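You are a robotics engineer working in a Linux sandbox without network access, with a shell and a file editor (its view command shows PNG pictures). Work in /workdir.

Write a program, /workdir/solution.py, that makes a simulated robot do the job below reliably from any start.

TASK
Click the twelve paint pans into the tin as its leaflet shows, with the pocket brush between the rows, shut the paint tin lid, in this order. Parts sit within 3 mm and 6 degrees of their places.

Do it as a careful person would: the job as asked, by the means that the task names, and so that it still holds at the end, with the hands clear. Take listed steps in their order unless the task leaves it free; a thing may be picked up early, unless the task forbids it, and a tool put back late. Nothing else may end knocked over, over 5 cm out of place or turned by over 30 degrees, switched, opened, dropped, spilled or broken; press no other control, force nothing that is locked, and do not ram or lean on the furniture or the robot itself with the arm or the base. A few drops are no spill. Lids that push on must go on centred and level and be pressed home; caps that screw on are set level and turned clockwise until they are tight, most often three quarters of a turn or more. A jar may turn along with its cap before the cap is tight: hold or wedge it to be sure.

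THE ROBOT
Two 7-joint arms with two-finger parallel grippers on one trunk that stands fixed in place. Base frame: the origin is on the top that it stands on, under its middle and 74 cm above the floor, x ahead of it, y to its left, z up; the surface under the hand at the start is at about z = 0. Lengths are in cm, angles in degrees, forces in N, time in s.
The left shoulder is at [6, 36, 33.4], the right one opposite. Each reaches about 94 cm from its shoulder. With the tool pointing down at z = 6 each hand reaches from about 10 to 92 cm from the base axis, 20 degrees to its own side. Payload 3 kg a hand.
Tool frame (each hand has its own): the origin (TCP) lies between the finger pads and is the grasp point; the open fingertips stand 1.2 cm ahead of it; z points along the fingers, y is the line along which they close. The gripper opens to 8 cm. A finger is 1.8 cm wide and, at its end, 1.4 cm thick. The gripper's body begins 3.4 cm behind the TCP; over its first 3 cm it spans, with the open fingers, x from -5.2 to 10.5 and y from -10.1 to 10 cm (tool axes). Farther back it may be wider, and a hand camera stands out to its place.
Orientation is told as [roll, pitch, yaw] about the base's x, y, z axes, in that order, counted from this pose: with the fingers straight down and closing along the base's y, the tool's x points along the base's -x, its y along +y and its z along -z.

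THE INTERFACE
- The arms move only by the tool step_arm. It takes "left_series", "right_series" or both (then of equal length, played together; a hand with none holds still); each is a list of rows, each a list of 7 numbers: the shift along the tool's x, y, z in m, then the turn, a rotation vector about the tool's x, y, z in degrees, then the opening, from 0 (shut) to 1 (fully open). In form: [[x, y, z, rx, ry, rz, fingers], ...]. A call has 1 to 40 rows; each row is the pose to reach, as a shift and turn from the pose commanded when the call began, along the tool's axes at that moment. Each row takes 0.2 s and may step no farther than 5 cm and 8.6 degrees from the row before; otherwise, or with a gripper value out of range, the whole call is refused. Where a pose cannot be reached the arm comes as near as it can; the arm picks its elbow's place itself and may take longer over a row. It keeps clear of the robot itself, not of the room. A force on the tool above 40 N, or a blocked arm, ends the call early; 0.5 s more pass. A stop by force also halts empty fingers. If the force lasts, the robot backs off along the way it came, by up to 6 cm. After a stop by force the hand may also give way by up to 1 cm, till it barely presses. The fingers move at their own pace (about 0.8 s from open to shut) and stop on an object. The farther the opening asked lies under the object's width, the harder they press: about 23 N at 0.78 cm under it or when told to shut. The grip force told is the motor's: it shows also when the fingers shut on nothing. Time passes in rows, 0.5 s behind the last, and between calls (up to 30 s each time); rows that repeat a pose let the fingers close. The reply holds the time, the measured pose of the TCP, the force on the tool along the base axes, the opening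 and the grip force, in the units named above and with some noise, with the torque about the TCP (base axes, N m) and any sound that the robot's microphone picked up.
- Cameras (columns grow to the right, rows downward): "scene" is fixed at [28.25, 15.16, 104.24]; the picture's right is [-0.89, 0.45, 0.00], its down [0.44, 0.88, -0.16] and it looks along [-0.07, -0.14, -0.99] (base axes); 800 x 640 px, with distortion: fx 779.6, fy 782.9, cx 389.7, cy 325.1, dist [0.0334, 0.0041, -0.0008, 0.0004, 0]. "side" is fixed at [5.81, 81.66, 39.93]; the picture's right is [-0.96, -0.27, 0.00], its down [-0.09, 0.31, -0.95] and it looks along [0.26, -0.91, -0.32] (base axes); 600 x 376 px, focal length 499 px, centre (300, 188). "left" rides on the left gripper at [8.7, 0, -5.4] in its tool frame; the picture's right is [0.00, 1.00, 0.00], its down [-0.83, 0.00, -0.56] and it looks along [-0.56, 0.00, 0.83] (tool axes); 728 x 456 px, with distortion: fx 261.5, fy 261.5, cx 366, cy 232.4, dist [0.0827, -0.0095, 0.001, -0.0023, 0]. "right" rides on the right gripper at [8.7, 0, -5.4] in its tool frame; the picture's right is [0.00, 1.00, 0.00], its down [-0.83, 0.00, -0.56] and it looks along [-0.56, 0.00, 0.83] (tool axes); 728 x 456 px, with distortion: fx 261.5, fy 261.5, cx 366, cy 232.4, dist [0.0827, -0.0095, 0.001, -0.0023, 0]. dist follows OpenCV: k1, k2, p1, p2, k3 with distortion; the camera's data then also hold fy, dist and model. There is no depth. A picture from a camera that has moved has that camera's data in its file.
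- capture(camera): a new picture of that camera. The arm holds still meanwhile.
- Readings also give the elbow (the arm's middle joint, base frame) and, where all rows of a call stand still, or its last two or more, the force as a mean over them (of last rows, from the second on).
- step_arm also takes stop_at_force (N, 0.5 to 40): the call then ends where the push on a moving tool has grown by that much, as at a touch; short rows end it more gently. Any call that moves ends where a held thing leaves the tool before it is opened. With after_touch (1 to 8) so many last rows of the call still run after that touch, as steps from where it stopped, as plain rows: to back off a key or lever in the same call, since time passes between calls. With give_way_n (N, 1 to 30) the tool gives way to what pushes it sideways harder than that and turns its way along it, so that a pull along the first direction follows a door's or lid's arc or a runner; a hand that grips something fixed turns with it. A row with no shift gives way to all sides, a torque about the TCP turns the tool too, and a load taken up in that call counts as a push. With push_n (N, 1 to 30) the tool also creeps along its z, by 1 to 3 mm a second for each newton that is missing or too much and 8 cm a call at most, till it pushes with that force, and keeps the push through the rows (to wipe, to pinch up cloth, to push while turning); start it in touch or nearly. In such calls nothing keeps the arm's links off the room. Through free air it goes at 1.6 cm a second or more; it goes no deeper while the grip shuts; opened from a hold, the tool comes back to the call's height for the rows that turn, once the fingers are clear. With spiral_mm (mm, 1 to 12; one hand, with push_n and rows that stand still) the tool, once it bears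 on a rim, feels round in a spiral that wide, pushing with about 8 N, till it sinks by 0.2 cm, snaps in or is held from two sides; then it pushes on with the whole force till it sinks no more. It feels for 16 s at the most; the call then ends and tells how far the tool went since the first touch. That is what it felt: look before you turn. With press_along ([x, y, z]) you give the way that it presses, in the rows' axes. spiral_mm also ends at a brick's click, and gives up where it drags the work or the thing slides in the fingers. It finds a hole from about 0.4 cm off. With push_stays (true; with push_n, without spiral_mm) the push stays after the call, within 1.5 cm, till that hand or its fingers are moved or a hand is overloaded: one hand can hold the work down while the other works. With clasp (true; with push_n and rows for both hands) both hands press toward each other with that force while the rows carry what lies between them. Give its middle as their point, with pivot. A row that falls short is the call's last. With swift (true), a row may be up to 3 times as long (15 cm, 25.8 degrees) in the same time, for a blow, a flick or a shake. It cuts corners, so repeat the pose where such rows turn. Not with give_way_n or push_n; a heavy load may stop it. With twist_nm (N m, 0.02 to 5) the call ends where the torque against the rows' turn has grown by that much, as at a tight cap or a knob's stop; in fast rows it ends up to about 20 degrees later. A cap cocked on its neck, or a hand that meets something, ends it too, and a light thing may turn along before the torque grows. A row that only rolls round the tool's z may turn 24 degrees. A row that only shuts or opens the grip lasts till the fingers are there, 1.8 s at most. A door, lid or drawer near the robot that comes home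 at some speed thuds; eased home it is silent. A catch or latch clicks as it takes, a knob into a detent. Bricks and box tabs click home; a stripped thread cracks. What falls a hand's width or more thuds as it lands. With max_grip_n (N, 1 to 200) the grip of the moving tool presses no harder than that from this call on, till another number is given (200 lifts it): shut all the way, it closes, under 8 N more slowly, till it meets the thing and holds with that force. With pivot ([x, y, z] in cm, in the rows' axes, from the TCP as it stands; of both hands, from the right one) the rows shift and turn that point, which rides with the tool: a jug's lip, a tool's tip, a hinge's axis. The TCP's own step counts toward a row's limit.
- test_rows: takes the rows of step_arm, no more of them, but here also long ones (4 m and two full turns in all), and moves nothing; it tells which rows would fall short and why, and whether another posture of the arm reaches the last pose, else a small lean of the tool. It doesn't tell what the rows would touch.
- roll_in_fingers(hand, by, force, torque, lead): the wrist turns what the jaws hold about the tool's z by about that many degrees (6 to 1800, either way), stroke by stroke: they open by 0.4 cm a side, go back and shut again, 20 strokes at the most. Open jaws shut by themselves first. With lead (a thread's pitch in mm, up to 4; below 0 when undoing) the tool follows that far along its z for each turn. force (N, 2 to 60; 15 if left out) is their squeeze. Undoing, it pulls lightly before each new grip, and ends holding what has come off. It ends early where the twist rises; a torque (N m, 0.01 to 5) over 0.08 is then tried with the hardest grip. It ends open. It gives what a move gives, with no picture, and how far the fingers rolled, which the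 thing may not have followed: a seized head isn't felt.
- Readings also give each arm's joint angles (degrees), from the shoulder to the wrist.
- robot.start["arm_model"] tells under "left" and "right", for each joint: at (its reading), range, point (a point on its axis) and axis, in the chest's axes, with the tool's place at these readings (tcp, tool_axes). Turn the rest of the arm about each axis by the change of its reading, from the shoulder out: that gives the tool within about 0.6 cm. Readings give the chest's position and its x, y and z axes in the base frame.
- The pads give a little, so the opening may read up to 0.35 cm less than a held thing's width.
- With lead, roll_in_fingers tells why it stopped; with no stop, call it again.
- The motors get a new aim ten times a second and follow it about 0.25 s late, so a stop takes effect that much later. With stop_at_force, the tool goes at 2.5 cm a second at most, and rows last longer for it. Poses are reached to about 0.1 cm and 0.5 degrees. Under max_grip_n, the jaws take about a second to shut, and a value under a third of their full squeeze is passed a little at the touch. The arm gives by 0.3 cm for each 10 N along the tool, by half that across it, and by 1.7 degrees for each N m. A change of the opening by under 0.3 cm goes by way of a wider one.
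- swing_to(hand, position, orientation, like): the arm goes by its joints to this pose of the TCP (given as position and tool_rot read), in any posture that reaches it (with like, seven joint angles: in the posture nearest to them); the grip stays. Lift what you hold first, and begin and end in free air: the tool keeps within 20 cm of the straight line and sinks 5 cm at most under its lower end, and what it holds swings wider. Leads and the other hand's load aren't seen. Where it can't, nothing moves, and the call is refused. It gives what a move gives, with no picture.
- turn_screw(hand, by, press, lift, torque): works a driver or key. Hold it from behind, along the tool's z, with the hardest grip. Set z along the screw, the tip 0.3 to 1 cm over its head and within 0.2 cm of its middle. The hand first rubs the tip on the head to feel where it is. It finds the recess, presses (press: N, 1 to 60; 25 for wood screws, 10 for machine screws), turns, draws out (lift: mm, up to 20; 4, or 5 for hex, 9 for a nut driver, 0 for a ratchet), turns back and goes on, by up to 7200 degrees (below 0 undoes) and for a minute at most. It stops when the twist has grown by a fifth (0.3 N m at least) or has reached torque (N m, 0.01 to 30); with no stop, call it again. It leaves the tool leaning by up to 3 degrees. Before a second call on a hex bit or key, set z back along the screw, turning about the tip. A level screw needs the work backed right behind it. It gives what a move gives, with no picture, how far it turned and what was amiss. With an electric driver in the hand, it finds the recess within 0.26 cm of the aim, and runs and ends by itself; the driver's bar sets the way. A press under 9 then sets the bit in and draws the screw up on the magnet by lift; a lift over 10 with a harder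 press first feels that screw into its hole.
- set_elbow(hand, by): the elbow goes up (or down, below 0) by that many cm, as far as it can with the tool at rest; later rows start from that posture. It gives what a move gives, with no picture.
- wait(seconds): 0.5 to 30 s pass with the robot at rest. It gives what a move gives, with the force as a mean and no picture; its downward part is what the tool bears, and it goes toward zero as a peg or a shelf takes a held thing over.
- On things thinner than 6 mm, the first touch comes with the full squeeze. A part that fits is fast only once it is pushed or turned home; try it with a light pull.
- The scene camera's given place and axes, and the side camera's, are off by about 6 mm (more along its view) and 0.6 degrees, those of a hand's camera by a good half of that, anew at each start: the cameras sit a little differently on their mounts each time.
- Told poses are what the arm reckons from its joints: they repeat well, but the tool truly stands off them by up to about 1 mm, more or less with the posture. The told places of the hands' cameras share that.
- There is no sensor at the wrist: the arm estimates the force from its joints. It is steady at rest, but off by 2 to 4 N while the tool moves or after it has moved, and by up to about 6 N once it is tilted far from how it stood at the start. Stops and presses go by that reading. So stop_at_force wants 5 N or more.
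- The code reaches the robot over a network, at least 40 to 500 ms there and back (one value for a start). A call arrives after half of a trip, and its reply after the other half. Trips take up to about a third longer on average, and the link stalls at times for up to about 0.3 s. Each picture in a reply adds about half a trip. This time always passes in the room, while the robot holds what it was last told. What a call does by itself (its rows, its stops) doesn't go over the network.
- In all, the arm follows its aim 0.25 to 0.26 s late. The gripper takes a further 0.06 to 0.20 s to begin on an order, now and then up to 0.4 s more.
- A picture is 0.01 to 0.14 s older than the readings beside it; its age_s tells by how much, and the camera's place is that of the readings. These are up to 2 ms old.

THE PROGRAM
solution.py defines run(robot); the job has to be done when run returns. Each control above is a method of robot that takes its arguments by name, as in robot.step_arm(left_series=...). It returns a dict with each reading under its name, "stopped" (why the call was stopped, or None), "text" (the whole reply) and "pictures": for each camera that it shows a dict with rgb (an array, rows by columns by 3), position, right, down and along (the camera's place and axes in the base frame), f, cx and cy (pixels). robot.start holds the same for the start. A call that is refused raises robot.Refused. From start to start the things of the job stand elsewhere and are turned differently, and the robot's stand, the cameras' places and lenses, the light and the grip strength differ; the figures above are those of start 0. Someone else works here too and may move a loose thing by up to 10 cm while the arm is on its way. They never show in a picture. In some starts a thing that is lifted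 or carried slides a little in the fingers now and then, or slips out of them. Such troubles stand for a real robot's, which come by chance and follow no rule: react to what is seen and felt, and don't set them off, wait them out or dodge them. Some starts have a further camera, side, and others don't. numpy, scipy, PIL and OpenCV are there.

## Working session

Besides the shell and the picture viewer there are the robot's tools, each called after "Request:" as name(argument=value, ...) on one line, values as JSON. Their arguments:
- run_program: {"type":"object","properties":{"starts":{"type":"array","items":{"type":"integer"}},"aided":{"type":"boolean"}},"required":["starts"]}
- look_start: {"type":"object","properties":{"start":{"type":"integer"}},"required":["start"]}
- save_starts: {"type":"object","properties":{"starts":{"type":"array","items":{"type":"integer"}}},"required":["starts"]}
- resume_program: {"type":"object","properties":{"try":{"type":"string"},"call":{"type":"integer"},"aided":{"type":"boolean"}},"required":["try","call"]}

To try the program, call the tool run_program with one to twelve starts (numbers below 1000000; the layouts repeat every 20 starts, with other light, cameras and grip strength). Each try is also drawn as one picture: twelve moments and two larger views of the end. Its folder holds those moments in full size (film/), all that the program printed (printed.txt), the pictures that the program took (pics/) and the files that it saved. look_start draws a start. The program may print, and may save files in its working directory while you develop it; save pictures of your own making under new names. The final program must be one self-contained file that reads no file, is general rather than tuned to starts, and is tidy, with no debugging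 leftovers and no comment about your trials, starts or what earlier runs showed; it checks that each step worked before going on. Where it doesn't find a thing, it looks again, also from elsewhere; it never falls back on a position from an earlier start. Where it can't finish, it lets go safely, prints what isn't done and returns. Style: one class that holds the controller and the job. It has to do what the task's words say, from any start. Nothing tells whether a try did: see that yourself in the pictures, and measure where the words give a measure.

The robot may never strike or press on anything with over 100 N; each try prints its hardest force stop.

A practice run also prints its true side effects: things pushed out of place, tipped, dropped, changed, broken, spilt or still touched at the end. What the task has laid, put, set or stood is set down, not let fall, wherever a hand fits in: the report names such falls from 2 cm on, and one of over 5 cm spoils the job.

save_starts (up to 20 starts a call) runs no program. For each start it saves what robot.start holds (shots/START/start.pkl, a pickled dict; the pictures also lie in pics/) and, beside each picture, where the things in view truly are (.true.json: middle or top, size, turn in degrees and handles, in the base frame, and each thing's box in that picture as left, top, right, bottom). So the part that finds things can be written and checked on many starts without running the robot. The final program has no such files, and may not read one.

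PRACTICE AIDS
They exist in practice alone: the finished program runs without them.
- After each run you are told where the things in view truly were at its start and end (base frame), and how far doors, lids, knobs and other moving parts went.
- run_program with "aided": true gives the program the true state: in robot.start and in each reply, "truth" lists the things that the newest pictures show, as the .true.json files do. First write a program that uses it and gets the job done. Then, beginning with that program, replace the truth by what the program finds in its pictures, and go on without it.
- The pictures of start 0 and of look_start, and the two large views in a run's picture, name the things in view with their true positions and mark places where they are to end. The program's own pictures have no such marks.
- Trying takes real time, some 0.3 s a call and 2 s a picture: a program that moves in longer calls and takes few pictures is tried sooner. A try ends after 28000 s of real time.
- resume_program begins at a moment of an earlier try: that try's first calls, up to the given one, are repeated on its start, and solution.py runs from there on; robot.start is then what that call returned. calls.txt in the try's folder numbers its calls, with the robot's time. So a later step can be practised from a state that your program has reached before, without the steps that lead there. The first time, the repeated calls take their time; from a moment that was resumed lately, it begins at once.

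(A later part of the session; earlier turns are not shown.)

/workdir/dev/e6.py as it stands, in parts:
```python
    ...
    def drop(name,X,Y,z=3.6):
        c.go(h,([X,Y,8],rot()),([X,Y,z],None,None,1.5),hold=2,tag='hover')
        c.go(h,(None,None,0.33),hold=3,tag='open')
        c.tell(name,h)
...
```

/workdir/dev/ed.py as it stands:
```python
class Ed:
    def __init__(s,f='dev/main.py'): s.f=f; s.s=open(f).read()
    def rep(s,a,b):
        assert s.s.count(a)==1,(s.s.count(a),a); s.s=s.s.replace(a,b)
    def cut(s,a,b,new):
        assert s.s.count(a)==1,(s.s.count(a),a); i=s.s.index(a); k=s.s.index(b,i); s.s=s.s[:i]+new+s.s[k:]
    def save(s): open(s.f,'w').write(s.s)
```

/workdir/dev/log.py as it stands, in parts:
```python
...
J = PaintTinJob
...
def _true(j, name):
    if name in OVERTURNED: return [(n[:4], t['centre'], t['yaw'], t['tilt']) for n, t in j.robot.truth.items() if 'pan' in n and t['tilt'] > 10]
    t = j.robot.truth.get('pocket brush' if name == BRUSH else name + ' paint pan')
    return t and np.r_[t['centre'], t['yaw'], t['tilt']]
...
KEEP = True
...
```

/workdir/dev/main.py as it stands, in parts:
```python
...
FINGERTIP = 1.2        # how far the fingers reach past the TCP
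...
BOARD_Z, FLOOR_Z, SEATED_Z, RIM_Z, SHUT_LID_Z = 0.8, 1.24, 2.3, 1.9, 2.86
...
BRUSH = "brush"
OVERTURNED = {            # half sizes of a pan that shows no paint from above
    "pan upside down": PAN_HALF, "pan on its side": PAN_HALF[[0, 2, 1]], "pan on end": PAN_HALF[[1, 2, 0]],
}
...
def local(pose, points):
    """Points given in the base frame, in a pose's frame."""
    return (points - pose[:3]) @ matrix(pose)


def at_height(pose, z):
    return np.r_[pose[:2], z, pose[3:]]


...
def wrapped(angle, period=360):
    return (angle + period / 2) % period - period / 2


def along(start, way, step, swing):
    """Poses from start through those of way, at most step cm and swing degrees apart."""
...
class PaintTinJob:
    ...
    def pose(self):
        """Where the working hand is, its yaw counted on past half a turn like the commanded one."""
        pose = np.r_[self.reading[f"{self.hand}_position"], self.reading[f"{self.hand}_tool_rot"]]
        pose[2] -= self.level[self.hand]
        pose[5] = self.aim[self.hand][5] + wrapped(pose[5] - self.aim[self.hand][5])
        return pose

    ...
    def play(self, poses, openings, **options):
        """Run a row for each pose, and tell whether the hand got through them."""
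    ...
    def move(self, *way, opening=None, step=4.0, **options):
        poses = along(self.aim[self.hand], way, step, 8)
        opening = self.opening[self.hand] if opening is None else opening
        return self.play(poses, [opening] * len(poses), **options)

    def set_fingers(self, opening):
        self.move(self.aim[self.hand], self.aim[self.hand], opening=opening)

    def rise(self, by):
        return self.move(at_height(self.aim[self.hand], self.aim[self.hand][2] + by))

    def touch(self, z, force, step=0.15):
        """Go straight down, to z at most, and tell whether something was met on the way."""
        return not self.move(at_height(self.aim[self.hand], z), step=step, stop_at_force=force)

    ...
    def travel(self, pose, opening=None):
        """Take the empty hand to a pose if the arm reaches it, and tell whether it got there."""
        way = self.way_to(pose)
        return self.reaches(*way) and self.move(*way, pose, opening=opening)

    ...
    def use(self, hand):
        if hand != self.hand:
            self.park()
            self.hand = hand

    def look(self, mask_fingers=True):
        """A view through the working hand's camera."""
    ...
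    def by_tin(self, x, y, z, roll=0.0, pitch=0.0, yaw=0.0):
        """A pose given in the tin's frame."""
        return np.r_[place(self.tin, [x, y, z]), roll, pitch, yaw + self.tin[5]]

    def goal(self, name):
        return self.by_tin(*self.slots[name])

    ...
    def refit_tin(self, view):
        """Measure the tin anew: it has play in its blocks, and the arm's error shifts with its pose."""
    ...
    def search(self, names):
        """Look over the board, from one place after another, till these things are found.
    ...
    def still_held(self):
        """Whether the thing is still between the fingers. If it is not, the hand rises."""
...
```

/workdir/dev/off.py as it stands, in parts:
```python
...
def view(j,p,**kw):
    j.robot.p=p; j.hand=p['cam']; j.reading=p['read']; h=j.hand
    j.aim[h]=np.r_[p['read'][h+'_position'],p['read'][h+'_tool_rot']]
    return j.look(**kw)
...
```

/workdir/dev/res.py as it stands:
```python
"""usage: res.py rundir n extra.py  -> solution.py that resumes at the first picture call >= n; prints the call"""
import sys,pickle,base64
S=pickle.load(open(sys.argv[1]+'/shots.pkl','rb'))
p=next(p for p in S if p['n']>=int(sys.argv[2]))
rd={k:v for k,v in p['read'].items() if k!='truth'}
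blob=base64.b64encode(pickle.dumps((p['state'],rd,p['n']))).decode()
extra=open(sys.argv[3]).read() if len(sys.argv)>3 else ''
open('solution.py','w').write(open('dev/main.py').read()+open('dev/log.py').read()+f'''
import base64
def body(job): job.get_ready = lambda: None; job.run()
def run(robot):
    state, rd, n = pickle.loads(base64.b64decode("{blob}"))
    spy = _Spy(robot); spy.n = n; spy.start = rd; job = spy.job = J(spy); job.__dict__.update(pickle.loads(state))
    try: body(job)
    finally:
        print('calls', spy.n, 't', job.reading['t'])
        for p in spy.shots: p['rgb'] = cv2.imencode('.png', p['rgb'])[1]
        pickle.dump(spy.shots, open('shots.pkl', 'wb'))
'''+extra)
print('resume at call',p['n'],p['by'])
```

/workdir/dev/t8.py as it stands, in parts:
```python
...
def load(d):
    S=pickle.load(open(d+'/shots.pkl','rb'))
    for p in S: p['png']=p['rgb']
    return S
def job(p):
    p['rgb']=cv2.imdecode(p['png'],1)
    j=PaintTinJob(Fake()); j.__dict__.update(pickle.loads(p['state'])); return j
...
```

```bash
cd /workdir; cat > /tmp/x.py <<'E'
def body(job):
    global KEEP; KEEP = False
    job.search([BRUSH])
    for hand, yaws in (('left', (-90, 90)), ('right', (90, -90))):
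        job.use(hand)
        job.travel(job.by_tin(5, 0, 13, pitch=15), opening=8); job.refit_tin(job.look())
        for yaw in yaws:
            for dx in (0, 0.3, 0.6):
                p = job.by_tin(dx, 0, 6, yaw=yaw)
                if dx == 0 and not job.travel(p, opening=1.0): print(hand, yaw, 'no reach'); break
                job.move(p)
                hit = job.touch(2.6, 5, step=0.1)
                print(hand, yaw, dx, hit, job.pose(), job.reading[hand + '_force'], job.reading[hand + '_wrist_torque'])
                job.move(p)
E
python dev/res.py runs/022_start30 52 /tmp/x.py
```

```text
resume at call 54 ['search']
```

Request:
resume_program(try="runs/022_start30", call=54, aided=true)

```text
start 30: the program ran to its end; ended at 233 s after 71 calls; force stops 0; side effects: none; picture: runs/025_start30/film.png
truly, at the start (base frame, cm): pocket brush middle [40.5, -23.5, 1.3], turned -90.0 degrees; yellow paint pan middle [32.8, -15.8, 1.4], turned -95.0 degrees; orange paint pan middle [25.0, 16.0, 1.4], turned -92.0 degrees; red paint pan middle [25.0, -29.0, 1.4], turned -85.0 degrees; pink paint pan middle [34.2, 21.2, 1.4], turned 46.0 degrees; purple paint pan middle [25.0, 10.0, 1.4], turned -98.0 degrees; blue paint pan middle [33.0, -23.0, 1.4], turned -88.0 degrees; teal paint pan middle [33.0, 16.0, 1.4], turned -89.0 degrees; green paint pan middle [25.0, -17.0, 1.4], turned -97.0 degrees; beige paint pan middle [33.0, 10.0, 1.4], turned -95.0 degrees; brown paint pan middle [33.0, -29.0, 1.4], turned -82.0 degrees; grey paint pan middle [25.0, -23.0, 1.4], turned -91.0 degrees; black paint pan middle [26.8, 22.6, 1.4], turned -90.0 degrees; paint tin lid middle [40.3, -3.5, 6.3], turned to 125.0 degrees (shut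 0.0, open 125.0); paint tin leaflet middle [62.7, -2.1, 13.3], turned -92.0 degrees; paint tin drawing board middle [35.0, -3.5, 0.7], turned -90.0 degrees
truly, at the end (base frame, cm): pocket brush middle [40.5, -23.5, 1.3], turned -90.0 degrees; yellow paint pan middle [32.8, -15.8, 1.4], turned -95.0 degrees; orange paint pan middle [25.0, 16.0, 1.4], turned -92.0 degrees; red paint pan middle [25.0, -29.0, 1.4], turned -85.0 degrees; pink paint pan middle [34.2, 21.2, 1.4], turned 46.0 degrees; purple paint pan middle [25.0, 10.0, 1.4], turned -98.0 degrees; blue paint pan middle [33.0, -23.0, 1.4], turned -88.0 degrees; teal paint pan middle [33.0, 16.0, 1.4], turned -89.0 degrees; green paint pan middle [25.0, -17.0, 1.4], turned -97.0 degrees; beige paint pan middle [33.0, 10.0, 1.4], turned -95.0 degrees; brown paint pan middle [33.0, -29.0, 1.4], turned -82.0 degrees; grey paint pan middle [25.0, -23.0, 1.4], turned -91.0 degrees; black paint pan middle [26.8, 22.6, 1.4], turned -90.0 degrees; paint tin lid middle [40.3, -3.5, 6.3], turned to 125.0 degrees (shut 0.0, open 125.0); paint tin middle [30.6, -3.5, 1.4], turned -90.0 degrees; paint tin drawing board middle [35.0, -3.5, 0.7], turned -90.0 degrees
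truly, parts that move: paint tin lid turns from 0 (shut) to 125 (open) degrees: 125 at the start, 125 to 125 on the way, 125 at the end
left -90 0 True [ 30.52  -3.56   2.83   0.1    0.1  -89.7 ] [-1.1, 0.3, 1.2] [-0.08, -0.13, 0.11]
left -90 0.3 True [ 30.8   -3.59   2.84  -0.1   -0.3  -90.2 ] [-1.4, 1.1, 1.0] [-0.21, -0.13, 0.09]
left -90 0.6 True [ 31.1   -3.51   2.91   0.1    0.1  -89.9 ] [-1.4, -0.7, 1.3] [-0.11, -0.16, 0.02]
left 90 0 True [30.57 -3.55  2.82  0.3  -0.1  90.1 ] [-0.5, 1.4, 0.6] [-0.21, -0.12, 0.0]
left 90 0.3 True [30.8  -3.63  2.79 -0.2   0.2  90.1 ] [-1.0, 0.9, 2.1] [-0.1, -0.14, 0.12]
left 90 0.6 True [31.18 -3.55  2.92 -0.2  -0.2  90.1 ] [-2.4, 0.5, 1.3] [-0.01, -0.19, 0.02]
right 90 0 False [30.58 -3.47  2.78 -0.1   0.1  89.9 ] [-0.3, 0.2, 2.8] [-0.12, -0.07, -0.03]
right 90 0.3 True [30.92 -3.52  2.83 -0.2   0.1  89.9 ] [-0.8, 0.5, 1.3] [-0.03, -0.05, -0.08]
right 90 0.6 True [31.19 -3.46  2.91  0.1  -0.2  89.4 ] [-1.0, 0.2, 1.5] [0.1, -0.18, 0.09]
right -90 0 True [ 30.58  -3.49   2.8   -0.1    0.1  -89.9 ] [-0.6, 0.3, 0.1] [0.07, -0.18, -0.13]
right -90 0.3 True [ 30.87  -3.45   2.83   0.1    0.   -90.5 ] [-1.5, 0.0, 1.6] [0.04, -0.33, -0.06]
right -90 0.6 True [ 31.19  -3.46   2.95   0.    -0.1  -90.1 ] [-0.9, 0.0, 1.4] [0.08, -0.24, -0.03]
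calls 125 t 233.1
```

```bash
cd /workdir; python - <<'E'
import sys; sys.path.insert(0,'dev')
from ed import Ed
e=Ed()
e.cut('''            if name == BRUSH:
                # The wrist leans''','''            plan.final = True''','''            plan.drop = at_height(goal, SEATED_Z + FINGERTIP + 0.1)
            if name == BRUSH:    # the hand comes in short of the lid
                plan.drop = self.by_tin(-1, 0, plan.drop[2])
                plan.drop[5] = wrapped(goal[5] - plan.turn)
''')
e.save()
E
cat > /tmp/drop.py <<'E'
_carry0 = J.carry
_rng = np.random.default_rng(SEED); _dropped = set()
def _slip(self, plan):
    if plan.name in _dropped or plan.name in OVERTURNED or _rng.random() > 0.8: return _carry0(self, plan)
    _dropped.add(plan.name)
    plan.way[0] = at_height(plan.grip, plan.way[0][2])
    poses = along(self.aim[self.hand], plan.way, 2.5, 8)
    near = [i for i, p in enumerate(poses) if abs(local(self.tin, p[:3])[1]) < 10.5] or [len(poses) - 1]
    k = _rng.choice(near) if _rng.random() < 0.8 else _rng.integers(1, len(poses))
    k = max(k - 2, 1)
    self.play(poses[:k + 3], [0 if i < k else plan.span + 0.8 for i in range(len(poses[:k + 3]))])
    self.rise(1.5); self.set_fingers(0)
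    print('#%d DROP' % self.robot.n, plan.name, local(self.tin, self.pose()[:3]))
    self.still_held()
    return False
J.carry = _slip
_search0 = J.search
def _srch(self, names):
    missing = [n for n in names if n not in self.things]; n0 = self.robot.n
    try: return _search0(self, names)
    finally:
        if 0 < len(missing) < 3:
            for n in missing:
                t = _true(self, n); p = self.things.get(n)
                print('  #%d-%d search' % (n0, self.robot.n), n, 'true', t is not None and np.r_[local(self.tin, t[:3]), t[3:]].round(1), 'seen', p is not None and np.r_[local(self.tin, p[:3]), p[3:]].round(1), [o for o in OVERTURNED if o in self.things])
J.search = _srch
E
(echo SEED=1; cat /tmp/drop.py) > /tmp/x.py; python dev/res.py runs/022_start30 52 /tmp/x.py
```

```text
resume at call 54 ['search']
```

Request:
resume_program(try="runs/022_start30", call=54, aided=true)

```text
start 30: the program crashed; ended at 78 s after 3 calls; force stops 0; side effects: none; picture: runs/026_start30/film.png
truly, at the start (base frame, cm): pocket brush middle [40.5, -23.5, 1.3], turned -90.0 degrees; yellow paint pan middle [32.8, -15.8, 1.4], turned -95.0 degrees; orange paint pan middle [25.0, 16.0, 1.4], turned -92.0 degrees; red paint pan middle [25.0, -29.0, 1.4], turned -85.0 degrees; pink paint pan middle [34.2, 21.2, 1.4], turned 46.0 degrees; purple paint pan middle [25.0, 10.0, 1.4], turned -98.0 degrees; blue paint pan middle [33.0, -23.0, 1.4], turned -88.0 degrees; teal paint pan middle [33.0, 16.0, 1.4], turned -89.0 degrees; green paint pan middle [25.0, -17.0, 1.4], turned -97.0 degrees; beige paint pan middle [33.0, 10.0, 1.4], turned -95.0 degrees; brown paint pan middle [33.0, -29.0, 1.4], turned -82.0 degrees; grey paint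 pan middle [25.0, -23.0, 1.4], turned -91.0 degrees; black paint pan middle [26.8, 22.6, 1.4], turned -90.0 degrees; paint tin lid middle [40.3, -3.5, 6.3], turned to 125.0 degrees (shut 0.0, open 125.0); paint tin leaflet middle [62.7, -2.1, 13.3], turned -92.0 degrees; paint tin drawing board middle [35.0, -3.5, 0.7], turned -90.0 degrees
truly, at the end (base frame, cm): pocket brush middle [40.5, -23.5, 1.3], turned -90.0 degrees; yellow paint pan middle [32.8, -15.8, 1.4], turned -95.0 degrees; orange paint pan middle [25.0, 16.0, 1.4], turned -92.0 degrees; red paint pan middle [25.0, -29.0, 1.4], turned -85.0 degrees; pink paint pan middle [34.2, 21.2, 1.4], turned 46.0 degrees; purple paint pan middle [25.0, 10.0, 1.4], turned -98.0 degrees; blue paint pan middle [33.0, -23.0, 1.4], turned -88.0 degrees; teal paint pan middle [33.0, 16.0, 1.4], turned -89.0 degrees; green paint pan middle [25.0, -17.0, 1.4], turned -97.0 degrees; beige paint pan middle [33.0, 10.0, 1.4], turned -95.0 degrees; brown paint pan middle [33.0, -29.0, 1.4], turned -82.0 degrees; grey paint pan middle [25.0, -23.0, 1.4], turned -91.0 degrees; black paint pan middle [26.8, 22.6, 1.4], turned -90.0 degrees; paint tin lid middle [40.3, -3.5, 6.3], turned to 125.0 degrees (shut 0.0, open 125.0); paint tin drawing board middle [35.0, -3.5, 0.7], turned -90.0 degrees; paint tin middle [30.5, -3.5, 1.4], turned -90.0 degrees
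truly, parts that move: paint tin lid turns from 0 (shut) to 125 (open) degrees: 125 at the start, 125 to 125 on the way, 125 at the end
calls 57 t 78.0
Traceback (most recent call last):
  File "solution.py", line 1198, in run
    try: body(job)
         ~~~~^^^^^
  File "solution.py", line 1194, in body
    def body(job): job.get_ready = lambda: None; job.run()
                                                 ~~~~~~~^^
  File "solution.py", line 328, in run
    self.fill_tin()
    ~~~~~~~~~~~~~^^
  File "solution.py", line 360, in fill_tin
    self.advance([name for name in pending if name != BRUSH] or pending)
    ~~~~~~~~~~~~^^^^^^^^^^^^^^^^^^^^^^^^^^^^^^^^^^^^^^^^^^^^^^^^^^^^^^^^
  File "solution.py", line 366, in advance
    pending = self.search(pending)
  File "solution.py", line 1223, in _srch
    try: return _search0(self, names)
                ~~~~~~~~^^^^^^^^^^^^^
  File "solution.py", line 743, in search
    self.scan(self.look(), overturned=self.last_at is not None)
              ~~~~~~~~~^^
  File "solution.py", line 480, in look
    picture = self.robot.capture(camera=self.hand)["pictures"][self.hand]
              ~~~~~~~~~~~~~~~~~~^^^^^^^^^^^^^^^^^^
  File "solution.py", line 1147, in call
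    p['state'] = pickle.dumps({a: b for a, b in vars(j).items() if a not in ('robot', 'reading')})
                 ~~~~~~~~~~~~^^^^^^^^^^^^^^^^^^^^^^^^^^^^^^^^^^^^^^^^^^^^^^^^^^^^^^^^^^^^^^^^^^^^^
AttributeError: Can't get local object 'body.<locals>.<lambda>'
```

```bash
cd /workdir; sed -i 's/def body(job): job.get_ready = lambda: None; job.run()/def body(job): J.get_ready = lambda self: None; job.run()/' dev/res.py
sed -i 's/_rng = np.random.default_rng(SEED); _dropped = set()/_rng = np.random.default_rng(); _dropped = set()/' /tmp/drop.py
cp /tmp/drop.py dev/drop.py; cat dev/main.py dev/log.py dev/drop.py > solution.py
```

```text
(no output)
```

Request:
run_program(starts=[30,23,26,28], aided=true)

```text
start 30: the program ran to its end; ended at 218 s after 176 calls; force stops 0; side effects: none; picture: runs/027_start30/film.png
truly, at the start (base frame, cm): pocket brush middle [40.5, -23.5, 1.3], turned -90.0 degrees; yellow paint pan middle [32.8, -15.8, 1.4], turned -95.0 degrees; orange paint pan middle [25.0, 16.0, 1.4], turned -92.0 degrees; red paint pan middle [25.0, -29.0, 1.4], turned -85.0 degrees; pink paint pan middle [34.2, 21.2, 1.4], turned 46.0 degrees; purple paint pan middle [25.0, 10.0, 1.4], turned -98.0 degrees; blue paint pan middle [33.0, -23.0, 1.4], turned -88.0 degrees; teal paint pan middle [33.0, 16.0, 1.4], turned -89.0 degrees; green paint pan middle [25.0, -17.0, 1.4], turned -97.0 degrees; beige paint pan middle [33.0, 10.0, 1.4], turned -95.0 degrees; brown paint pan middle [33.0, -29.0, 1.4], turned -82.0 degrees; grey paint pan middle [25.0, -23.0, 1.4], turned -91.0 degrees; black paint pan middle [26.8, 22.6, 1.4], turned -90.0 degrees; paint tin lid middle [40.3, -3.5, 6.3], turned to 125.0 degrees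 (shut 0.0, open 125.0); paint tin leaflet middle [62.7, -2.1, 13.3], turned -92.0 degrees; paint tin drawing board middle [35.0, -3.5, 0.7], turned -90.0 degrees
truly, at the end (base frame, cm): pocket brush middle [40.5, -23.5, 1.3], turned -90.0 degrees; yellow paint pan middle [32.8, -15.8, 1.4], turned -95.0 degrees; orange paint pan middle [25.0, 16.0, 1.4], turned -92.0 degrees; red paint pan middle [25.0, -29.0, 1.4], turned -85.0 degrees; pink paint pan middle [33.3, 0.4, 2.0], turned 87.0 degrees; purple paint pan middle [33.3, -6.8, 1.8], turned -90.0 degrees; blue paint pan middle [33.2, -18.3, 1.8], turned -81.0 degrees; teal paint pan middle [32.0, 13.3, 1.4], turned -89.0 degrees; green paint pan middle [23.1, -25.1, 1.4], turned -61.0 degrees; beige paint pan middle [33.0, 10.0, 1.4], turned -95.0 degrees; brown paint pan middle [27.7, -4.6, 1.8], turned -90.0 degrees; grey paint pan middle [27.7, -6.8, 1.8], turned -90.0 degrees; black paint pan middle [26.8, 22.6, 1.4], turned -90.0 degrees; paint tin lid middle [40.3, -3.5, 6.3], turned to 125.0 degrees (shut 0.0, open 125.0)
truly, parts that move: paint tin lid turns from 0 (shut) to 125 (open) degrees: 125 at the start, 125 to 125 on the way, 125 at the end
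#71 DROP teal [-1.07 10.24  5.96]
  #72-75 search teal true [  1.6  16.8   1.4 -89.    0. ] seen [ 1.6 16.8  1.4  0.   0.   0.6] []
#105 DROP blue [ 2.66 -7.86  6.01]
  #106-109 search blue true [  2.7 -14.8   1.8 -82.   90. ] seen False ['pan on its side']
#114 home_in failed green [ 25.07 -17.02   1.35   0.     0.    -6.63] [ 23.84 -21.87   1.35   0.     0.    14.1 ] [ 23.3 -23.9   1.4 -65.    0. ]
  #114-114 search blue true [  2.7 -14.8   1.8 -81.   90. ] seen False ['pan on its side']
#132 put brown l OK seen-exp [-0.2  -0.05  0.24] ag 0.91 ('true-exp', array([ 0.04,  0.03, -0.2 ]), 'yaw 0 tilt 1')
  #132-132 search blue true [  2.7 -14.8   1.8 -81.   90. ] seen False ['pan on its side']
  #149-149 search blue true [  2.7 -14.8   1.8 -81.   90. ] seen False ['pan on its side']
#162 DROP pink [ 2.82 -1.11  5.97]
  #163-166 search pink true [ 2.8  3.9  2.  87.  20. ] seen [ 2.8  3.7  2.1  4.2  0.2 -3.1] ['pan on its side', 'pan on end']
  #163-166 search blue true [  2.7 -14.8   1.8 -81.   90. ] seen False ['pan on its side', 'pan on end']
#167 plan pan on end left shift cost 1.0 [ 29.   1.   3.   0.   0. -91.] -> [  30.   18.    2.    0.    0. -150.] ways 2 z 4.5
#169 home_in failed pan on end [28.5   1.04  2.74  0.    0.   -0.53] [27.94  3.28  2.74  0.    0.   -0.62] [('pink', [33.3, 0.4, 2.0], 87.0, 20), ('blue', [33.2, -18.3, 1.8], -81.0, 90)]
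  #169-169 search blue true [  2.7 -14.8   1.8 -81.   90. ] seen False ['pan on its side', 'pan on end']
#170 plan pan on end left shift cost 6.7 [  28.    3.    3.    0.    0. -181.] -> [ 30.  18.   3.   0.   0. -60.] ways 2 z 5.0
#172 home_in failed pan on end [27.94  3.28  2.74  0.    0.   -0.62] [33.87 -1.66  2.74  0.    0.   -4.2 ] [('pink', [33.3, 0.4, 2.0], 87.0, 20), ('blue', [33.2, -18.3, 1.8], -81.0, 90)]
  #172-172 search blue true [  2.7 -14.8   1.8 -81.   90. ] seen False ['pan on its side', 'pan on end']
Stopped: no way to take: pan on end
Not in place: yellow, orange, red, pink, blue, teal, green, beige, black, brush
The lid is not shut.
calls 176 t 217.8

start 23: the program ran to its end; ended at 900 s after 744 calls; force stops 0; side effects: none; picture: runs/027_start23/film.png
truly, at the start (base frame, cm): pocket brush middle [35.5, -23.5, 1.3], turned -90.0 degrees; yellow paint pan middle [26.4, -16.3, 1.4], turned 99.0 degrees; orange paint pan middle [20.0, 16.0, 1.4], turned -92.0 degrees; red paint pan middle [19.4, -28.0, 1.4], turned 9.0 degrees; pink paint pan middle [28.0, 22.0, 1.4], turned -83.0 degrees; purple paint pan middle [20.0, 10.0, 1.4], turned -98.0 degrees; blue paint pan middle [28.0, -23.0, 1.4], turned -88.0 degrees; teal paint pan middle [28.0, 16.0, 1.4], turned -89.0 degrees; green paint pan middle [19.5, -15.1, 1.4], turned 31.0 degrees; beige paint pan middle [28.0, 10.0, 1.4], turned -95.0 degrees; brown paint pan middle [28.0, -29.0, 1.4], turned -82.0 degrees; grey paint pan middle [20.0, -23.0, 1.4], turned -91.0 degrees; black paint pan middle [18.4, 23.6, 1.4], turned -133.0 degrees; paint tin lid middle [35.3, -3.5, 6.3], turned to 125.0 degrees (shut 0.0, open 125.0); paint tin leaflet middle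 [57.7, -2.9, 13.3], turned -91.0 degrees; paint tin drawing board middle [30.0, -3.5, 0.7], turned -90.0 degrees
truly, at the end (base frame, cm): pocket brush middle [35.5, -23.5, 1.3], turned -90.0 degrees; yellow paint pan middle [26.4, -16.3, 1.4], turned 99.0 degrees; orange paint pan middle [20.1, 15.8, 1.4], turned -94.0 degrees; red paint pan middle [19.4, -28.0, 1.4], turned 9.0 degrees; pink paint pan middle [28.0, 22.0, 1.4], turned -83.0 degrees; purple paint pan middle [20.0, 10.0, 1.4], turned -98.0 degrees; blue paint pan middle [28.0, -18.6, 1.8], turned -86.0 degrees; teal paint pan middle [23.4, 7.9, 1.8], turned 138.0 degrees; green paint pan middle [19.5, -15.1, 1.4], turned 31.0 degrees; beige paint pan middle [26.3, 6.1, 1.4], turned -93.0 degrees; brown paint pan middle [25.4, -14.3, 1.8], turned -59.0 degrees; grey paint pan middle [20.8, -13.1, 1.8], turned -113.0 degrees; black paint pan middle [18.4, 23.6, 1.4], turned -133.0 degrees; paint tin lid middle [35.3, -3.5, 6.3], turned to 125.0 degrees (shut 0.0, open 125.0)
truly, parts that move: paint tin lid turns from 0 (shut) to 125 (open) degrees: 125 at the start, 125 to 125 on the way, 125 at the end
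end left shift cost 2.3 [22. -7.  3.  0. 35.  2.] -> [ 26. -26.   3.   0.  35. -90.] ways 3 z 6.8
#262 home_in failed pan on end [22.48 -6.68  2.74  0.    0.    2.15] [ 24.67 -13.85   2.3    0.     0.    32.19] [('blue', [28.0, -18.6, 1.8], -86.0, 90), ('brow', [25.4, -14.3, 1.8], -33.0, 90)]
  #262-262 search blue true [  2.5 -15.1   1.8 -86.   90. ] seen False ['pan on its side', 'pan on end']
  #262-262 search brown true [ -0.1 -10.8   1.8 -33.   90. ] seen False ['pan on its side', 'pan on end']
#273 DROP grey [-2.57 -3.4   6.03]
#324 take failed teal [27.93 15.98  6.35  0.    0.2   0.8 ] 3.11
#364 plan pan on end right shift cost 4.8 [ 29.  -2.   3.   0.  35. 177.] -> [ 31.  18.   3.   0.  35. 210.] ways 2 z 4.8
#367 home_in failed pan on end [28.86 -1.91  2.74  0.    0.   -2.57] [23.13 -6.14  2.74  0.    0.   -2.42] [('blue', [28.0, -18.6, 1.8], -86.0, 90), ('brow', [25.4, -14.3, 1.8], -59.0, 90), ('grey', [20.8, -13.1, 1.8], -112.0, 90)]
#415 take failed orange [19.96 15.99  6.48  0.1   0.1  -2.  ] 3.11
#462 take failed pink [27.92 21.98  6.4   0.1   0.4   6.9 ] 3.09
#509 take failed purple [19.98  9.95  6.46 -0.1   0.1  -8.1 ] 3.11
#557 take failed purple [ 20.     9.95   6.44   0.     0.   171.8 ] 3.11
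#583 plan pan on end right shift cost 4.8 [ 28.  -2.   3.   0.  35. 153.] -> [31. 10.  3.  0. 35. 60.] ways 2 z 4.8
#586 home_in failed pan on end [27.51 -2.07  2.74  0.    0.   -1.8 ] None [('blue', [28.0, -18.6, 1.8], -86.0, 90), ('brow', [25.4, -14.3, 1.8], -59.0, 90), ('grey', [20.8, -13.1, 1.8], -112.0, 90)]
#594 plan pan upside down right shift cost 2.5 [28. -7.  3.  0.  0.  4.] -> [28. 10.  2.  0.  0. 90.] ways 2 z 9.5
#596 home_in failed pan upside down [28.1  -7.36  1.79  0.    0.    4.1 ] None [('blue', [28.0, -18.6, 1.8], -86.0, 90), ('brow', [25.4, -14.3, 1.8], -59.0, 90), ('grey', [20.8, -13.1, 1.8], -112.0, 90)]
#647 DROP orange [-5.79 18.37  5.9 ]
#701 DROP teal [-3.07  5.42  5.87]
#709 plan pan upside down right shift cost 1.0 [ 28.  -2.   3.   0. -15.  -4.] -> [ 28.  14.   2.   0. -15.   0.] ways 2 z 4.7
#711 home_in failed pan upside down [27.93 -1.81  1.79  0.    0.   -4.11] None [('blue', [28.0, -18.6, 1.8], -86.0, 90), ('teal', [23.4, 7.9, 1.8], 138.0, 90), ('brow', [25.4, -14.3, 1.8], -59.0, 90), ('grey', [20.8, -13.1, 1.8], -113.0, 90)]
Stopped: no way to take: pan upside down, pan on end
Not in place: yellow, orange, red, pink, purple, blue, teal, green, beige, brown, grey, black, brush
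The lid is not shut.
calls 744 t 900.0

start 26: the program ran to its end; ended at 470 s after 371 calls; force stops 0; side effects: none; picture: runs/027_start26/film.png
truly, at the start (base frame, cm): pocket brush middle [40.5, -18.5, 1.3], turned -90.0 degrees; yellow paint pan middle [33.0, -12.0, 1.4], turned -94.0 degrees; orange paint pan middle [25.7, 19.4, 1.4], turned 150.0 degrees; red paint pan middle [25.5, -25.6, 1.4], turned -99.0 degrees; pink paint pan middle [33.0, 27.0, 1.4], turned -83.0 degrees; purple paint pan middle [25.0, 15.0, 1.4], turned -98.0 degrees; blue paint pan middle [33.0, -18.0, 1.4], turned -88.0 degrees; teal paint pan middle [33.0, 21.0, 1.4], turned -89.0 degrees; green paint pan middle [25.3, -10.6, 1.4], turned 1.0 degrees; beige paint pan middle [33.0, 15.0, 1.4], turned -95.0 degrees; brown paint pan middle [34.4, -25.2, 1.4], turned 18.0 degrees; grey paint pan middle [25.0, -18.0, 1.4], turned -91.0 degrees; black paint pan middle [25.0, 27.0, 1.4], turned -86.0 degrees; paint tin lid middle [40.3, 1.5, 6.3], turned to 125.0 degrees (shut 0.0, open 125.0); paint tin leaflet middle [63.0, 5.7, 13.3], turned -90.0 degrees; paint tin drawing board middle [35.0, 1.5, 0.7], turned -90.0 degrees
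truly, at the end (base frame, cm): pocket brush middle [40.5, -18.5, 1.3], turned -90.0 degrees; yellow paint pan middle [33.0, -12.0, 1.4], turned -94.0 degrees; orange paint pan middle [25.7, 19.4, 1.4], turned 150.0 degrees; red paint pan middle [30.6, -7.9, 1.4], turned -96.0 degrees; pink paint pan middle [33.0, 27.0, 1.4], turned -83.0 degrees; purple paint pan middle [25.0, 15.0, 1.4], turned -98.0 degrees; blue paint pan middle [34.0, -8.5, 1.4], turned 112.0 degrees; teal paint pan middle [29.9, 13.1, 1.4], turned -89.0 degrees; green paint pan middle [27.7, 4.8, 1.8], turned 90.0 degrees; beige paint pan middle [30.4, 10.4, 1.8], turned -95.0 degrees; brown paint pan middle [31.8, -14.9, 1.4], turned 90.0 degrees; grey paint pan middle [27.0, -8.0, 1.4], turned -99.0 degrees; black paint pan middle [27.5, 0.8, 2.1], turned 111.0 degrees; paint tin lid middle [40.3, 1.5, 6.3], turned to 125.0 degrees (shut 0.0, open 125.0)
truly, parts that move: paint tin lid turns from 0 (shut) to 125 (open) degrees: 125 at the start, 125 to 125 on the way, 125 at the end
 pan on end right shift cost 3.5 [ 33.   5.   3.   0. -15. -23.] -> [ 36. -20.   2.   0. -15.  90.] ways 2 z 4.7
#316 home_in failed pan on end [32.55  5.44  2.74  0.    0.    1.53] [26.47 -1.33  2.74  0.    0.    0.93] [('blue', [34.0, -8.5, 1.4], 112.0, 180), ('beig', [30.4, 10.4, 1.8], -95.0, 90), ('blac', [27.5, 0.8, 2.1], 111.0, 164)]
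#317 plan pan on end right shift cost 2.3 [26. -1.  3.  0. 35.  1.] -> [ 27. -24.   3.   0.  35.  60.] ways 2 z 4.8
#319 home_in failed pan on end [26.47 -1.33  2.74  0.    0.    0.93] None [('blue', [34.0, -8.5, 1.4], 112.0, 180), ('beig', [30.4, 10.4, 1.8], -95.0, 90), ('blac', [27.5, 0.8, 2.1], 111.0, 164)]
#337 plan pan on end right shift cost 5.0 [32. -0.  3.  0.  0.  1.] -> [ 36. -20.   2.   0.   0.  90.] ways 2 z 4.5
#339 home_in failed pan on end [32.45 -0.01  2.74  0.    0.    0.81] None [('blue', [34.0, -8.5, 1.4], 112.0, 180), ('beig', [30.4, 10.4, 1.8], -95.0, 90), ('blac', [27.5, 0.8, 2.1], 111.0, 164)]
#349 plan pan on end right shift cost 6.0 [ 34.   4.   3.   0. -15.  -3.] -> [ 36. -24.   2.   0. -15. -60.] ways 3 z 4.7
#351 home_in failed pan on end [33.98  4.45  2.74  0.    0.   -2.59] [31.    1.21  2.74  0.    0.   -2.72] [('blue', [34.0, -8.5, 1.4], 112.0, 180), ('beig', [30.4, 10.4, 1.8], -95.0, 90), ('blac', [27.5, 0.8, 2.1], 111.0, 164)]
#352 plan pan on end right shift cost 3.8 [31.  1.  3.  0. 20. -3.] -> [ 27. -20.   2.   0.  20.  60.] ways 2 z 4.8
#354 home_in failed pan on end [31.    1.21  2.74  0.    0.   -2.72] [27.85 -3.29  2.74  0.    0.    0.48] [('blue', [34.0, -8.5, 1.4], 112.0, 180), ('beig', [30.4, 10.4, 1.8], -95.0, 90), ('blac', [27.5, 0.8, 2.1], 111.0, 164)]
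#355 plan pan on end right shift cost 4.8 [ 28.  -3.   3.   0.  20. 180.] -> [ 36. -24.   2.   0.  20. 120.] ways 2 z 4.8
#358 home_in failed pan on end [27.85 -3.29  2.74  0.    0.    0.48] None [('blue', [34.0, -8.5, 1.4], 112.0, 180), ('beig', [30.4, 10.4, 1.8], -95.0, 90), ('blac', [27.5, 0.8, 2.1], 111.0, 164)]
#366 plan pan on end right shift cost 2.5 [ 28.  -1.   3.   0.   0. -26.] -> [ 36. -24.   2.   0.   0. -60.] ways 3 z 4.5
#368 home_in failed pan on end [28.2  -1.43  2.74  0.    0.   -0.59] [26.71  6.17  2.74  0.    0.   -0.37] [('blue', [34.0, -8.5, 1.4], 112.0, 180), ('beig', [30.4, 10.4, 1.8], -95.0, 90), ('blac', [27.5, 0.8, 2.1], 111.0, 164)]
Stopped: no way to take: pan on end
Not in place: yellow, orange, red, pink, purple, blue, teal, beige, brown, grey, black, brush
The lid is not shut.
calls 371 t 470.1

start 28: the program ran to its end; ended at 315 s after 242 calls; force stops 0; side effects: none; picture: runs/027_start28/film.png
truly, at the start (base frame, cm): pocket brush middle [40.5, -28.5, 1.3], turned -90.0 degrees; yellow paint pan middle [33.0, -22.0, 1.4], turned -94.0 degrees; orange paint pan middle [25.0, 11.0, 1.4], turned -92.0 degrees; red paint pan middle [25.0, -34.0, 1.4], turned -85.0 degrees; pink paint pan middle [34.5, 15.5, 1.4], turned -65.0 degrees; purple paint pan middle [26.8, 4.7, 1.4], turned -156.0 degrees; blue paint pan middle [33.0, -28.0, 1.4], turned -88.0 degrees; teal paint pan middle [34.3, 9.7, 1.4], turned 6.0 degrees; green paint pan middle [25.0, -22.0, 1.4], turned -97.0 degrees; beige paint pan middle [33.0, 5.0, 1.4], turned -95.0 degrees; brown paint pan middle [34.9, -35.4, 1.4], turned 156.0 degrees; grey paint pan middle [25.0, -28.0, 1.4], turned -91.0 degrees; black paint pan middle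 [26.3, 16.8, 1.4], turned -19.0 degrees; paint tin lid middle [40.3, -8.5, 6.3], turned to 125.0 degrees (shut 0.0, open 125.0); paint tin leaflet middle [62.0, -8.5, 13.3], turned -90.0 degrees; paint tin drawing board middle [35.0, -8.5, 0.7], turned -90.0 degrees
truly, at the end (base frame, cm): pocket brush middle [40.5, -28.5, 1.3], turned -90.0 degrees; yellow paint pan middle [33.0, -22.0, 1.4], turned -94.0 degrees; orange paint pan middle [27.8, 5.6, 1.4], turned -91.0 degrees; red paint pan middle [25.0, -34.0, 1.4], turned -85.0 degrees; pink paint pan middle [34.1, 9.4, 2.5], turned -72.0 degrees; purple paint pan middle [33.3, -11.8, 1.8], turned 90.0 degrees; blue paint pan middle [33.2, -18.0, 1.4], turned 87.0 degrees; teal paint pan middle [34.3, 9.7, 1.4], turned 6.0 degrees; green paint pan middle [26.0, -15.6, 2.5], turned -94.0 degrees; beige paint pan middle [27.7, -7.4, 1.8], turned -90.0 degrees; brown paint pan middle [34.9, -35.4, 1.4], turned 156.0 degrees; grey paint pan middle [27.7, -11.8, 1.8], turned 90.0 degrees; black paint pan middle [26.5, 0.6, 1.6], turned -73.0 degrees; paint tin lid middle [40.3, -8.5, 6.3], turned to 125.0 degrees (shut 0.0, open 125.0); door lever middle [77.2, 66.2, 28.1], turned to -0.0 degrees (shut 0.0, open 40.0)
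truly, parts that move: paint tin lid turns from 0 (shut) to 125 (open) degrees: 125 at the start, 125 to 125 on the way, 125 at the end; door lever turns from 0 (shut) to 40 (open) degrees: -0 at the start, -0 to -0 on the way, -0 at the end
n on end']
#96 plan pan on end left shift cost 5.8 [  28.   -3.    3.    0.   35. -116.] -> [  37.  -30.    3.    0.   35. -180.] ways 2 z 4.8
#98 home_in failed pan on end [27.92 -2.74  2.74  0.    0.   -1.06] None [('blue', [33.2, -18.0, 1.4], 87.0, 180)]
  #98-98 search blue true [  2.7  -9.5   1.4  87.  180. ] seen False ['pan upside down']
#110 DROP green [-3.21  0.95  6.03]
  #111-114 search blue true [  2.7  -9.5   1.4  87.  180. ] seen False ['pan upside down']
  #111-114 search green true [ -4.5  -7.1   2.5 -94.    0. ] seen [-4.5 -7.2  2.2 -2.2  0.4 -4.6] ['pan upside down']
#125 DROP pink [ 3.41 12.61  6.02]
  #126-129 search pink true [  3.6  17.9   2.5 -72.    0. ] seen [ 3.5 18.1  1.4  0.   0.  18.4] ['pan upside down', 'pan on end']
  #126-129 search blue true [  2.7  -9.5   1.4  87.  180. ] seen False ['pan upside down', 'pan on end']
#130 plan pan on end left shift cost 6.7 [33. -2.  3.  0.  0. -5.] -> [36. 18.  3.  0.  0. 60.] ways 3 z 5.0
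#132 home_in failed pan on end [33.19 -1.95  2.74  0.    0.   -4.73] None [('blue', [33.2, -18.0, 1.4], 87.0, 180)]
  #132-132 search blue true [  2.7  -9.5   1.4  87.  180. ] seen False ['pan upside down']
#143 DROP purple [-1.55  7.75  6.07]
  #144-147 search purple true [  -3.6   12.7    1.4 -155.     0. ] seen [ -3.6  12.7   1.4   0.    0.  -65. ] ['pan upside down']
  #144-147 search blue true [  2.7  -9.5   1.4  87.  180. ] seen False ['pan upside down']
#166 put grey l OK seen-exp [-0.17 -0.   -0.16] ag 0.18 ('true-exp', array([-0.08, -0.07,  0.02]), 'yaw 0 tilt 0')
  #166-166 search blue true [  2.7  -9.6   1.4  87.  180. ] seen False ['pan upside down']
  #185-185 search blue true [  2.7  -9.6   1.4  87.  180. ] seen False ['pan upside down']
#201 DROP orange [-0.34  9.43  5.97]
  #202-205 search orange true [ -2.7  14.1   1.4 -91.    0. ] seen [-2.7 14.1  1.4  0.   0.  -1. ] ['pan upside down']
  #202-205 search blue true [  2.7  -9.6   1.4  87.  180. ] seen False ['pan upside down']
  #224-224 search blue true [  2.7  -9.6   1.4  87.  180. ] seen False ['pan upside down']
#235 DROP black [-3.21  3.97  6.  ]
  #236-239 search blue true [  2.7  -9.6   1.4  87.  180. ] seen False ['pan upside down', 'pan on end']
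  #236-239 search black true [ -4.    9.    1.6 -73.   12. ] seen [-4.   9.3  1.3  0.   0.  16.3] ['pan upside down', 'pan on end']
Stopped: no way to take: pan on end
Not in place: yellow, orange, red, pink, blue, teal, green, brown, black, brush
The lid is not shut.
calls 242 t 314.6
```

```bash
cd /workdir; head -c 2500 runs/027_start23/printed.txt | cut -c1-200; sed -n 318,326p runs/027_start23/calls.txt | cut -c1-220; grep -h -B0 "left the tool" runs/01[4-9]*/printed.txt runs/02[0-2]*/printed.txt | cut -c1-90; cat dev/off.py
```

```text
#71 DROP blue [ 2.72 -7.84  6.  ]
  #72-75 search blue true [  2.5 -15.1   1.8 -81.   90. ] seen False ['pan on its side', 'pan on end']
#76 plan pan on end left shift cost 0.0 [ 24.  -9.   3.   0.   0. -89.] -> [ 32. -26.   2.   0.   0.   0.] ways 3 z 4.5
#78 home_in failed pan on end [23.53 -9.39  2.74  0.    0.    1.02] [22.85 -5.97  2.74  0.    0.    1.26] [('blue', [28.0, -18.6, 1.8], -81.0, 90)]
  #78-78 search blue true [  2.5 -15.1   1.8 -81.   90. ] seen False ['pan on its side', 'pan on end']
#79 plan pan on end left shift cost 0.0 [23. -6.  3.  0.  0.  1.] -> [ 26. -26.   2.   0.   0. -30.] ways 2 z 4.5
#81 home_in failed pan on end [22.85 -5.97  2.74  0.    0.    1.26] [21.31 -4.8   2.74  0.    0.   -2.55] [('blue', [28.0, -18.6, 1.8], -81.0, 90)]
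  #81-81 search blue true [  2.5 -15.1   1.8 -81.   90. ] seen False ['pan on its side', 'pan on end']
#82 plan pan on end left shift cost 0.0 [  21.   -5.    3.    0.    0. -183.] -> [  26.  -26.    2.    0.    0. -210.] ways 2 z 4.5
#85 home_in failed pan on end [21.31 -4.8   2.74  0.    0.   -2.55] None [('blue', [28.0, -18.6, 1.8], -81.0, 90)]
  #85-85 search blue true [  2.5 -15.1   1.8 -81.   90. ] seen False ['pan on its side']
#97 DROP beige [-1.95  3.23  5.96]
  #98-101 search blue true [  2.5 -15.1   1.8 -86.   90. ] seen False ['pan on its side']
  #98-101 search beige true [  0.8   9.6   1.4 -93.    0. ] seen [ 0.8  9.6  1.4  0.   0.  -3.2] ['pan on its side']
#112 DROP brown [-1.84 -5.96  6.03]
  #113-116 search blue true [  2.5 -15.1   1.8 -86.   90. ] seen False ['pan on its side', 'pan on end']
  #113-116 search brown true [ -0.1 -10.8   1.8 -33.   90. ] seen False ['pan on its side', 'pan on end']
#117 plan pan on end left shift cost 7.7 [ 28.  -9.   3.   0. -15.   2.] -> [ 26. -26.   3.   0. -15. -90.] ways 3 z 5.2
#119 home_in failed pan on end [27.68 -9.19  2.74  0.    0.    1.75] [21.31 -0.14  2.74  0.    0.   -3.66] [('blue', [28.0, -18.6, 1.8], -86.0, 90), ('brow', [25.4, -14.3, 1.8], -33.0, 90)]
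  #119-119 search blue true [  2.5 -15.1   1.8 -86.   90. ] seen False ['pan on its side', 'pan on end']
  #119-119 search brown true [ -0.1 -10.8   1.8 -33.   90. ] seen False ['pan on its side', 'pan on end']
#120 plan pan on end left shift cost 1.3 [  21.   -0.    3.    0.   20. -184.] -> [ 26. -26.   2.   0.  20. -90.] ways 3 z 4.8
#123 home_in failed pan on end [21.31 -0.14  2.74  0.    0.   -3.66] [22.74 -4.13  2.74  0.    0.    0.07] [('blue', [28.0, -18.6, 1.8], -86.0, 90), ('br
318 421.8 s step_arm
319 421.9 s capture
320 423.4 s step_arm
321 423.6 s capture
322 425.2 s step_arm
323 427.6 s step_arm
324 428.5 s step_arm
325 428.6 s test_rows
326 431.3 s step_arm
 #182 l [25.47, -27.8, 8.55] stopped in row 6 (left hand): the held thing left the tool; t
--
 #203 l [28.26, 3.09, 5.0] stopped in row 10 (left hand): the held thing left the tool; th
import sys,pickle,time,numpy as np,cv2; sys.path.insert(0,'dev')
import main; from main import *
np.set_printoptions(precision=2,suppress=True,linewidth=190)
class Fake:
    class Refused(Exception): pass
    def __init__(s): s.start=pickle.load(open('shots/0/start.pkl','rb'))
    def capture(s,camera): return {'pictures':{camera:s.p}}
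def view(j,p,**kw):
    j.robot.p=p; j.hand=p['cam']; j.reading=p['read']; h=j.hand
    j.aim[h]=np.r_[p['read'][h+'_position'],p['read'][h+'_tool_rot']]
    return j.look(**kw)
def truth_of(T,name):
    t=T['pocket brush' if name=='brush' else name+' paint pan']; return np.r_[t['centre'],t['yaw']+90]
```

```bash
cd /workdir/dev; sed -i "s#'shots/0/start.pkl'#'/workdir/shots/0/start.pkl'#" off.py; python - <<'E'
from t8 import *
for d in ['027_start23','027_start30','027_start26','027_start28','022_start22','022_start24','022_start25','022_start27','022_start28','022_start29','022_start30','022_start32']:
    S=load('../runs/'+d); p=S[-1]; j=job(p); print(d,j.level, j.mount['left'])
S=load('../runs/027_start23')
for p in S:
    if 315<p['n']<345 or 405<p['n']<430:
        j=job(p); v=view(j,p); print(p['n'],p['by'],j.hand,j.pose(),p['read'][j.hand+'_force'],p['read'][j.hand+'_joint angles'],p['read'][j.hand+'_elbow'])
E
```

```text
027_start23 {'left': np.float64(0.11000000000000032), 'right': np.float64(4.440892098500626e-16)} [ 0.17  0.29  0.23  0.15 -0.04  0.14]
027_start30 {'left': np.float64(0.020000000000000462), 'right': np.float64(0.03000000000000025)} [-0.06 -0.43 -0.01 -0.16  0.2   0.06]
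027_start26 {'left': np.float64(0.020000000000000462), 'right': np.float64(0.020000000000000462)} [ 0.06  0.17  0.12 -0.24 -0.14 -0.42]
027_start28 {'left': np.float64(-0.03999999999999959), 'right': np.float64(0.04000000000000048)} [-0.07  0.03 -0.71 -0.3  -0.04 -0.31]
022_start22 {'left': np.float64(0.020000000000000462), 'right': np.float64(0.03000000000000025)} [ 0.03  0.08  0.39 -0.21  0.15 -0.53]
022_start24 {'left': np.float64(0.03000000000000025), 'right': np.float64(0.04000000000000048)} [-0.05  0.28 -0.23 -0.04  0.06  0.2 ]
022_start25 {'left': np.float64(0.020000000000000462), 'right': np.float64(0.010000000000000231)} [-0.02 -0.29 -0.11  0.16  0.05  0.02]
022_start27 {'left': np.float64(0.04000000000000048), 'right': np.float64(0.07000000000000028)} [-0.05  0.22 -0.02 -0.25  0.01 -0.21]
022_start28 {'left': np.float64(-0.019999999999999574), 'right': np.float64(0.04000000000000048)} [-0.06  0.06 -0.73 -0.28 -0.05 -0.46]
022_start29 {'left': np.float64(0.04000000000000048), 'right': np.float64(0.04000000000000048)} [ 0.36 -0.33 -0.03 -0.36  0.03  0.52]
022_start30 {'left': np.float64(4.440892098500626e-16), 'right': np.float64(0.03000000000000025)} [-0.07 -0.44  0.   -0.21  0.21  0.05]
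022_start32 {'left': np.float64(0.03000000000000025), 'right': np.float64(0.050000000000000266)} [-0.1   0.02  0.3  -0.25 -0.18  0.54]
316 ['search'] right [33.52 28.48 17.15  0.2  20.2   0.1 ] [1.0, 0.4, 0.2] [60.6, 42.6, 2.6, 78.6, 17.3, 69.2, 55.0] [19.2, -11.89, 51.09]
319 ['home_in'] right [28.02 16.   14.06  0.2   0.    0.9 ] [2.0, -0.5, 0.4] [70.6, 19.0, -3.6, 124.4, 2.1, 36.4, 64.7] [12.5, -19.08, 60.6]
321 ['home_in'] right [28.04 15.99  6.41  0.    0.2   0.9 ] [-0.5, -0.4, -0.2] [71.6, 28.8, -4.3, 123.3, 4.7, 28.2, 62.8] [13.68, -14.9, 57.12]
327 ['search'] right [28.92 -6.93 14.2   0.   20.    0.1 ] [0.8, -0.7, -0.4] [54.3, -2.0, -7.3, 151.8, 19.9, 46.0, 31.0] [11.01, -30.92, 65.3]
330 ['search'] right [31.48 -3.57 15.09 -0.1  20.1   0.1 ] [0.8, 0.7, 0.4] [54.1, 2.7, -6.8, 143.9, 19.8, 49.2, 32.1] [12.5, -28.71, 64.61]
333 ['search'] right [39.54 -3.61 22.13 -0.1  20.1   0.1 ] [1.3, 0.0, 0.3] [49.6, 3.3, -10.0, 130.0, 14.7, 63.4, 30.9] [13.51, -29.41, 64.49]
336 ['search'] right [ 27.47 -13.6   17.15  -0.1   20.1    0.1 ] [0.4, 0.9, 0.3] [53.1, -16.3, -13.3, 161.2, 11.9, 50.7, 31.8] [6.78, -38.11, 66.01]
339 ['search'] right [27.43  6.48 17.22 -0.1  20.1   0.1 ] [0.1, 1.1, 0.2] [61.5, 7.7, -3.1, 133.5, 22.2, 52.0, 42.4] [12.29, -25.29, 63.59]
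342 ['search'] right [ 31.38 -21.52  15.17   0.    20.1    0.1 ] [-0.1, 0.6, -0.3] [44.0, -14.8, -19.7, 162.9, 4.7, 49.4, 22.0] [7.51, -38.39, 65.9]
407 ['search'] right [33.54 28.39 17.23  0.   20.3   0.  ] [0.6, 0.8, -0.6] [57.9, 42.5, 6.2, 78.8, 14.9, 68.9, 56.3] [19.8, -12.3, 51.09]
410 ['home_in'] right [20.02 16.03 14.18  0.    0.1  -1.6 ] [0.2, 1.4, -1.4] [72.7, 15.4, 2.2, 129.7, -0.8, 34.9, 76.9] [10.6, -20.32, 61.7]
412 ['home_in'] right [20.05 16.02  6.46  0.    0.2  -1.6 ] [1.4, 1.0, -0.4] [74.3, 25.7, 0.5, 128.8, -0.1, 25.6, 76.4] [11.61, -15.6, 58.33]
418 ['search'] right [28.95 -6.92 14.16 -0.1  20.3  -0.1 ] [-0.1, 1.0, -0.7] [52.3, -1.8, -5.4, 151.6, 20.2, 46.2, 30.8] [10.98, -30.78, 65.21]
421 ['search'] right [31.47 -3.53 15.2  -0.1  20.2   0.  ] [0.3, 0.1, 0.6] [52.2, 2.6, -4.9, 143.7, 19.8, 49.5, 32.3] [12.49, -28.8, 64.59]
424 ['search'] right [39.58 -3.58 22.13 -0.1  20.3  -0.1 ] [1.3, 0.8, -0.9] [47.6, 3.4, -8.1, 129.8, 14.7, 63.5, 31.0] [13.6, -29.39, 64.5]
427 ['search'] right [ 27.5  -13.52  17.14  -0.1   20.2   -0.1 ] [0.3, -0.7, -1.4] [49.9, -15.9, -10.0, 160.9, 13.3, 51.1, 30.9] [6.49, -37.61, 65.98]
```

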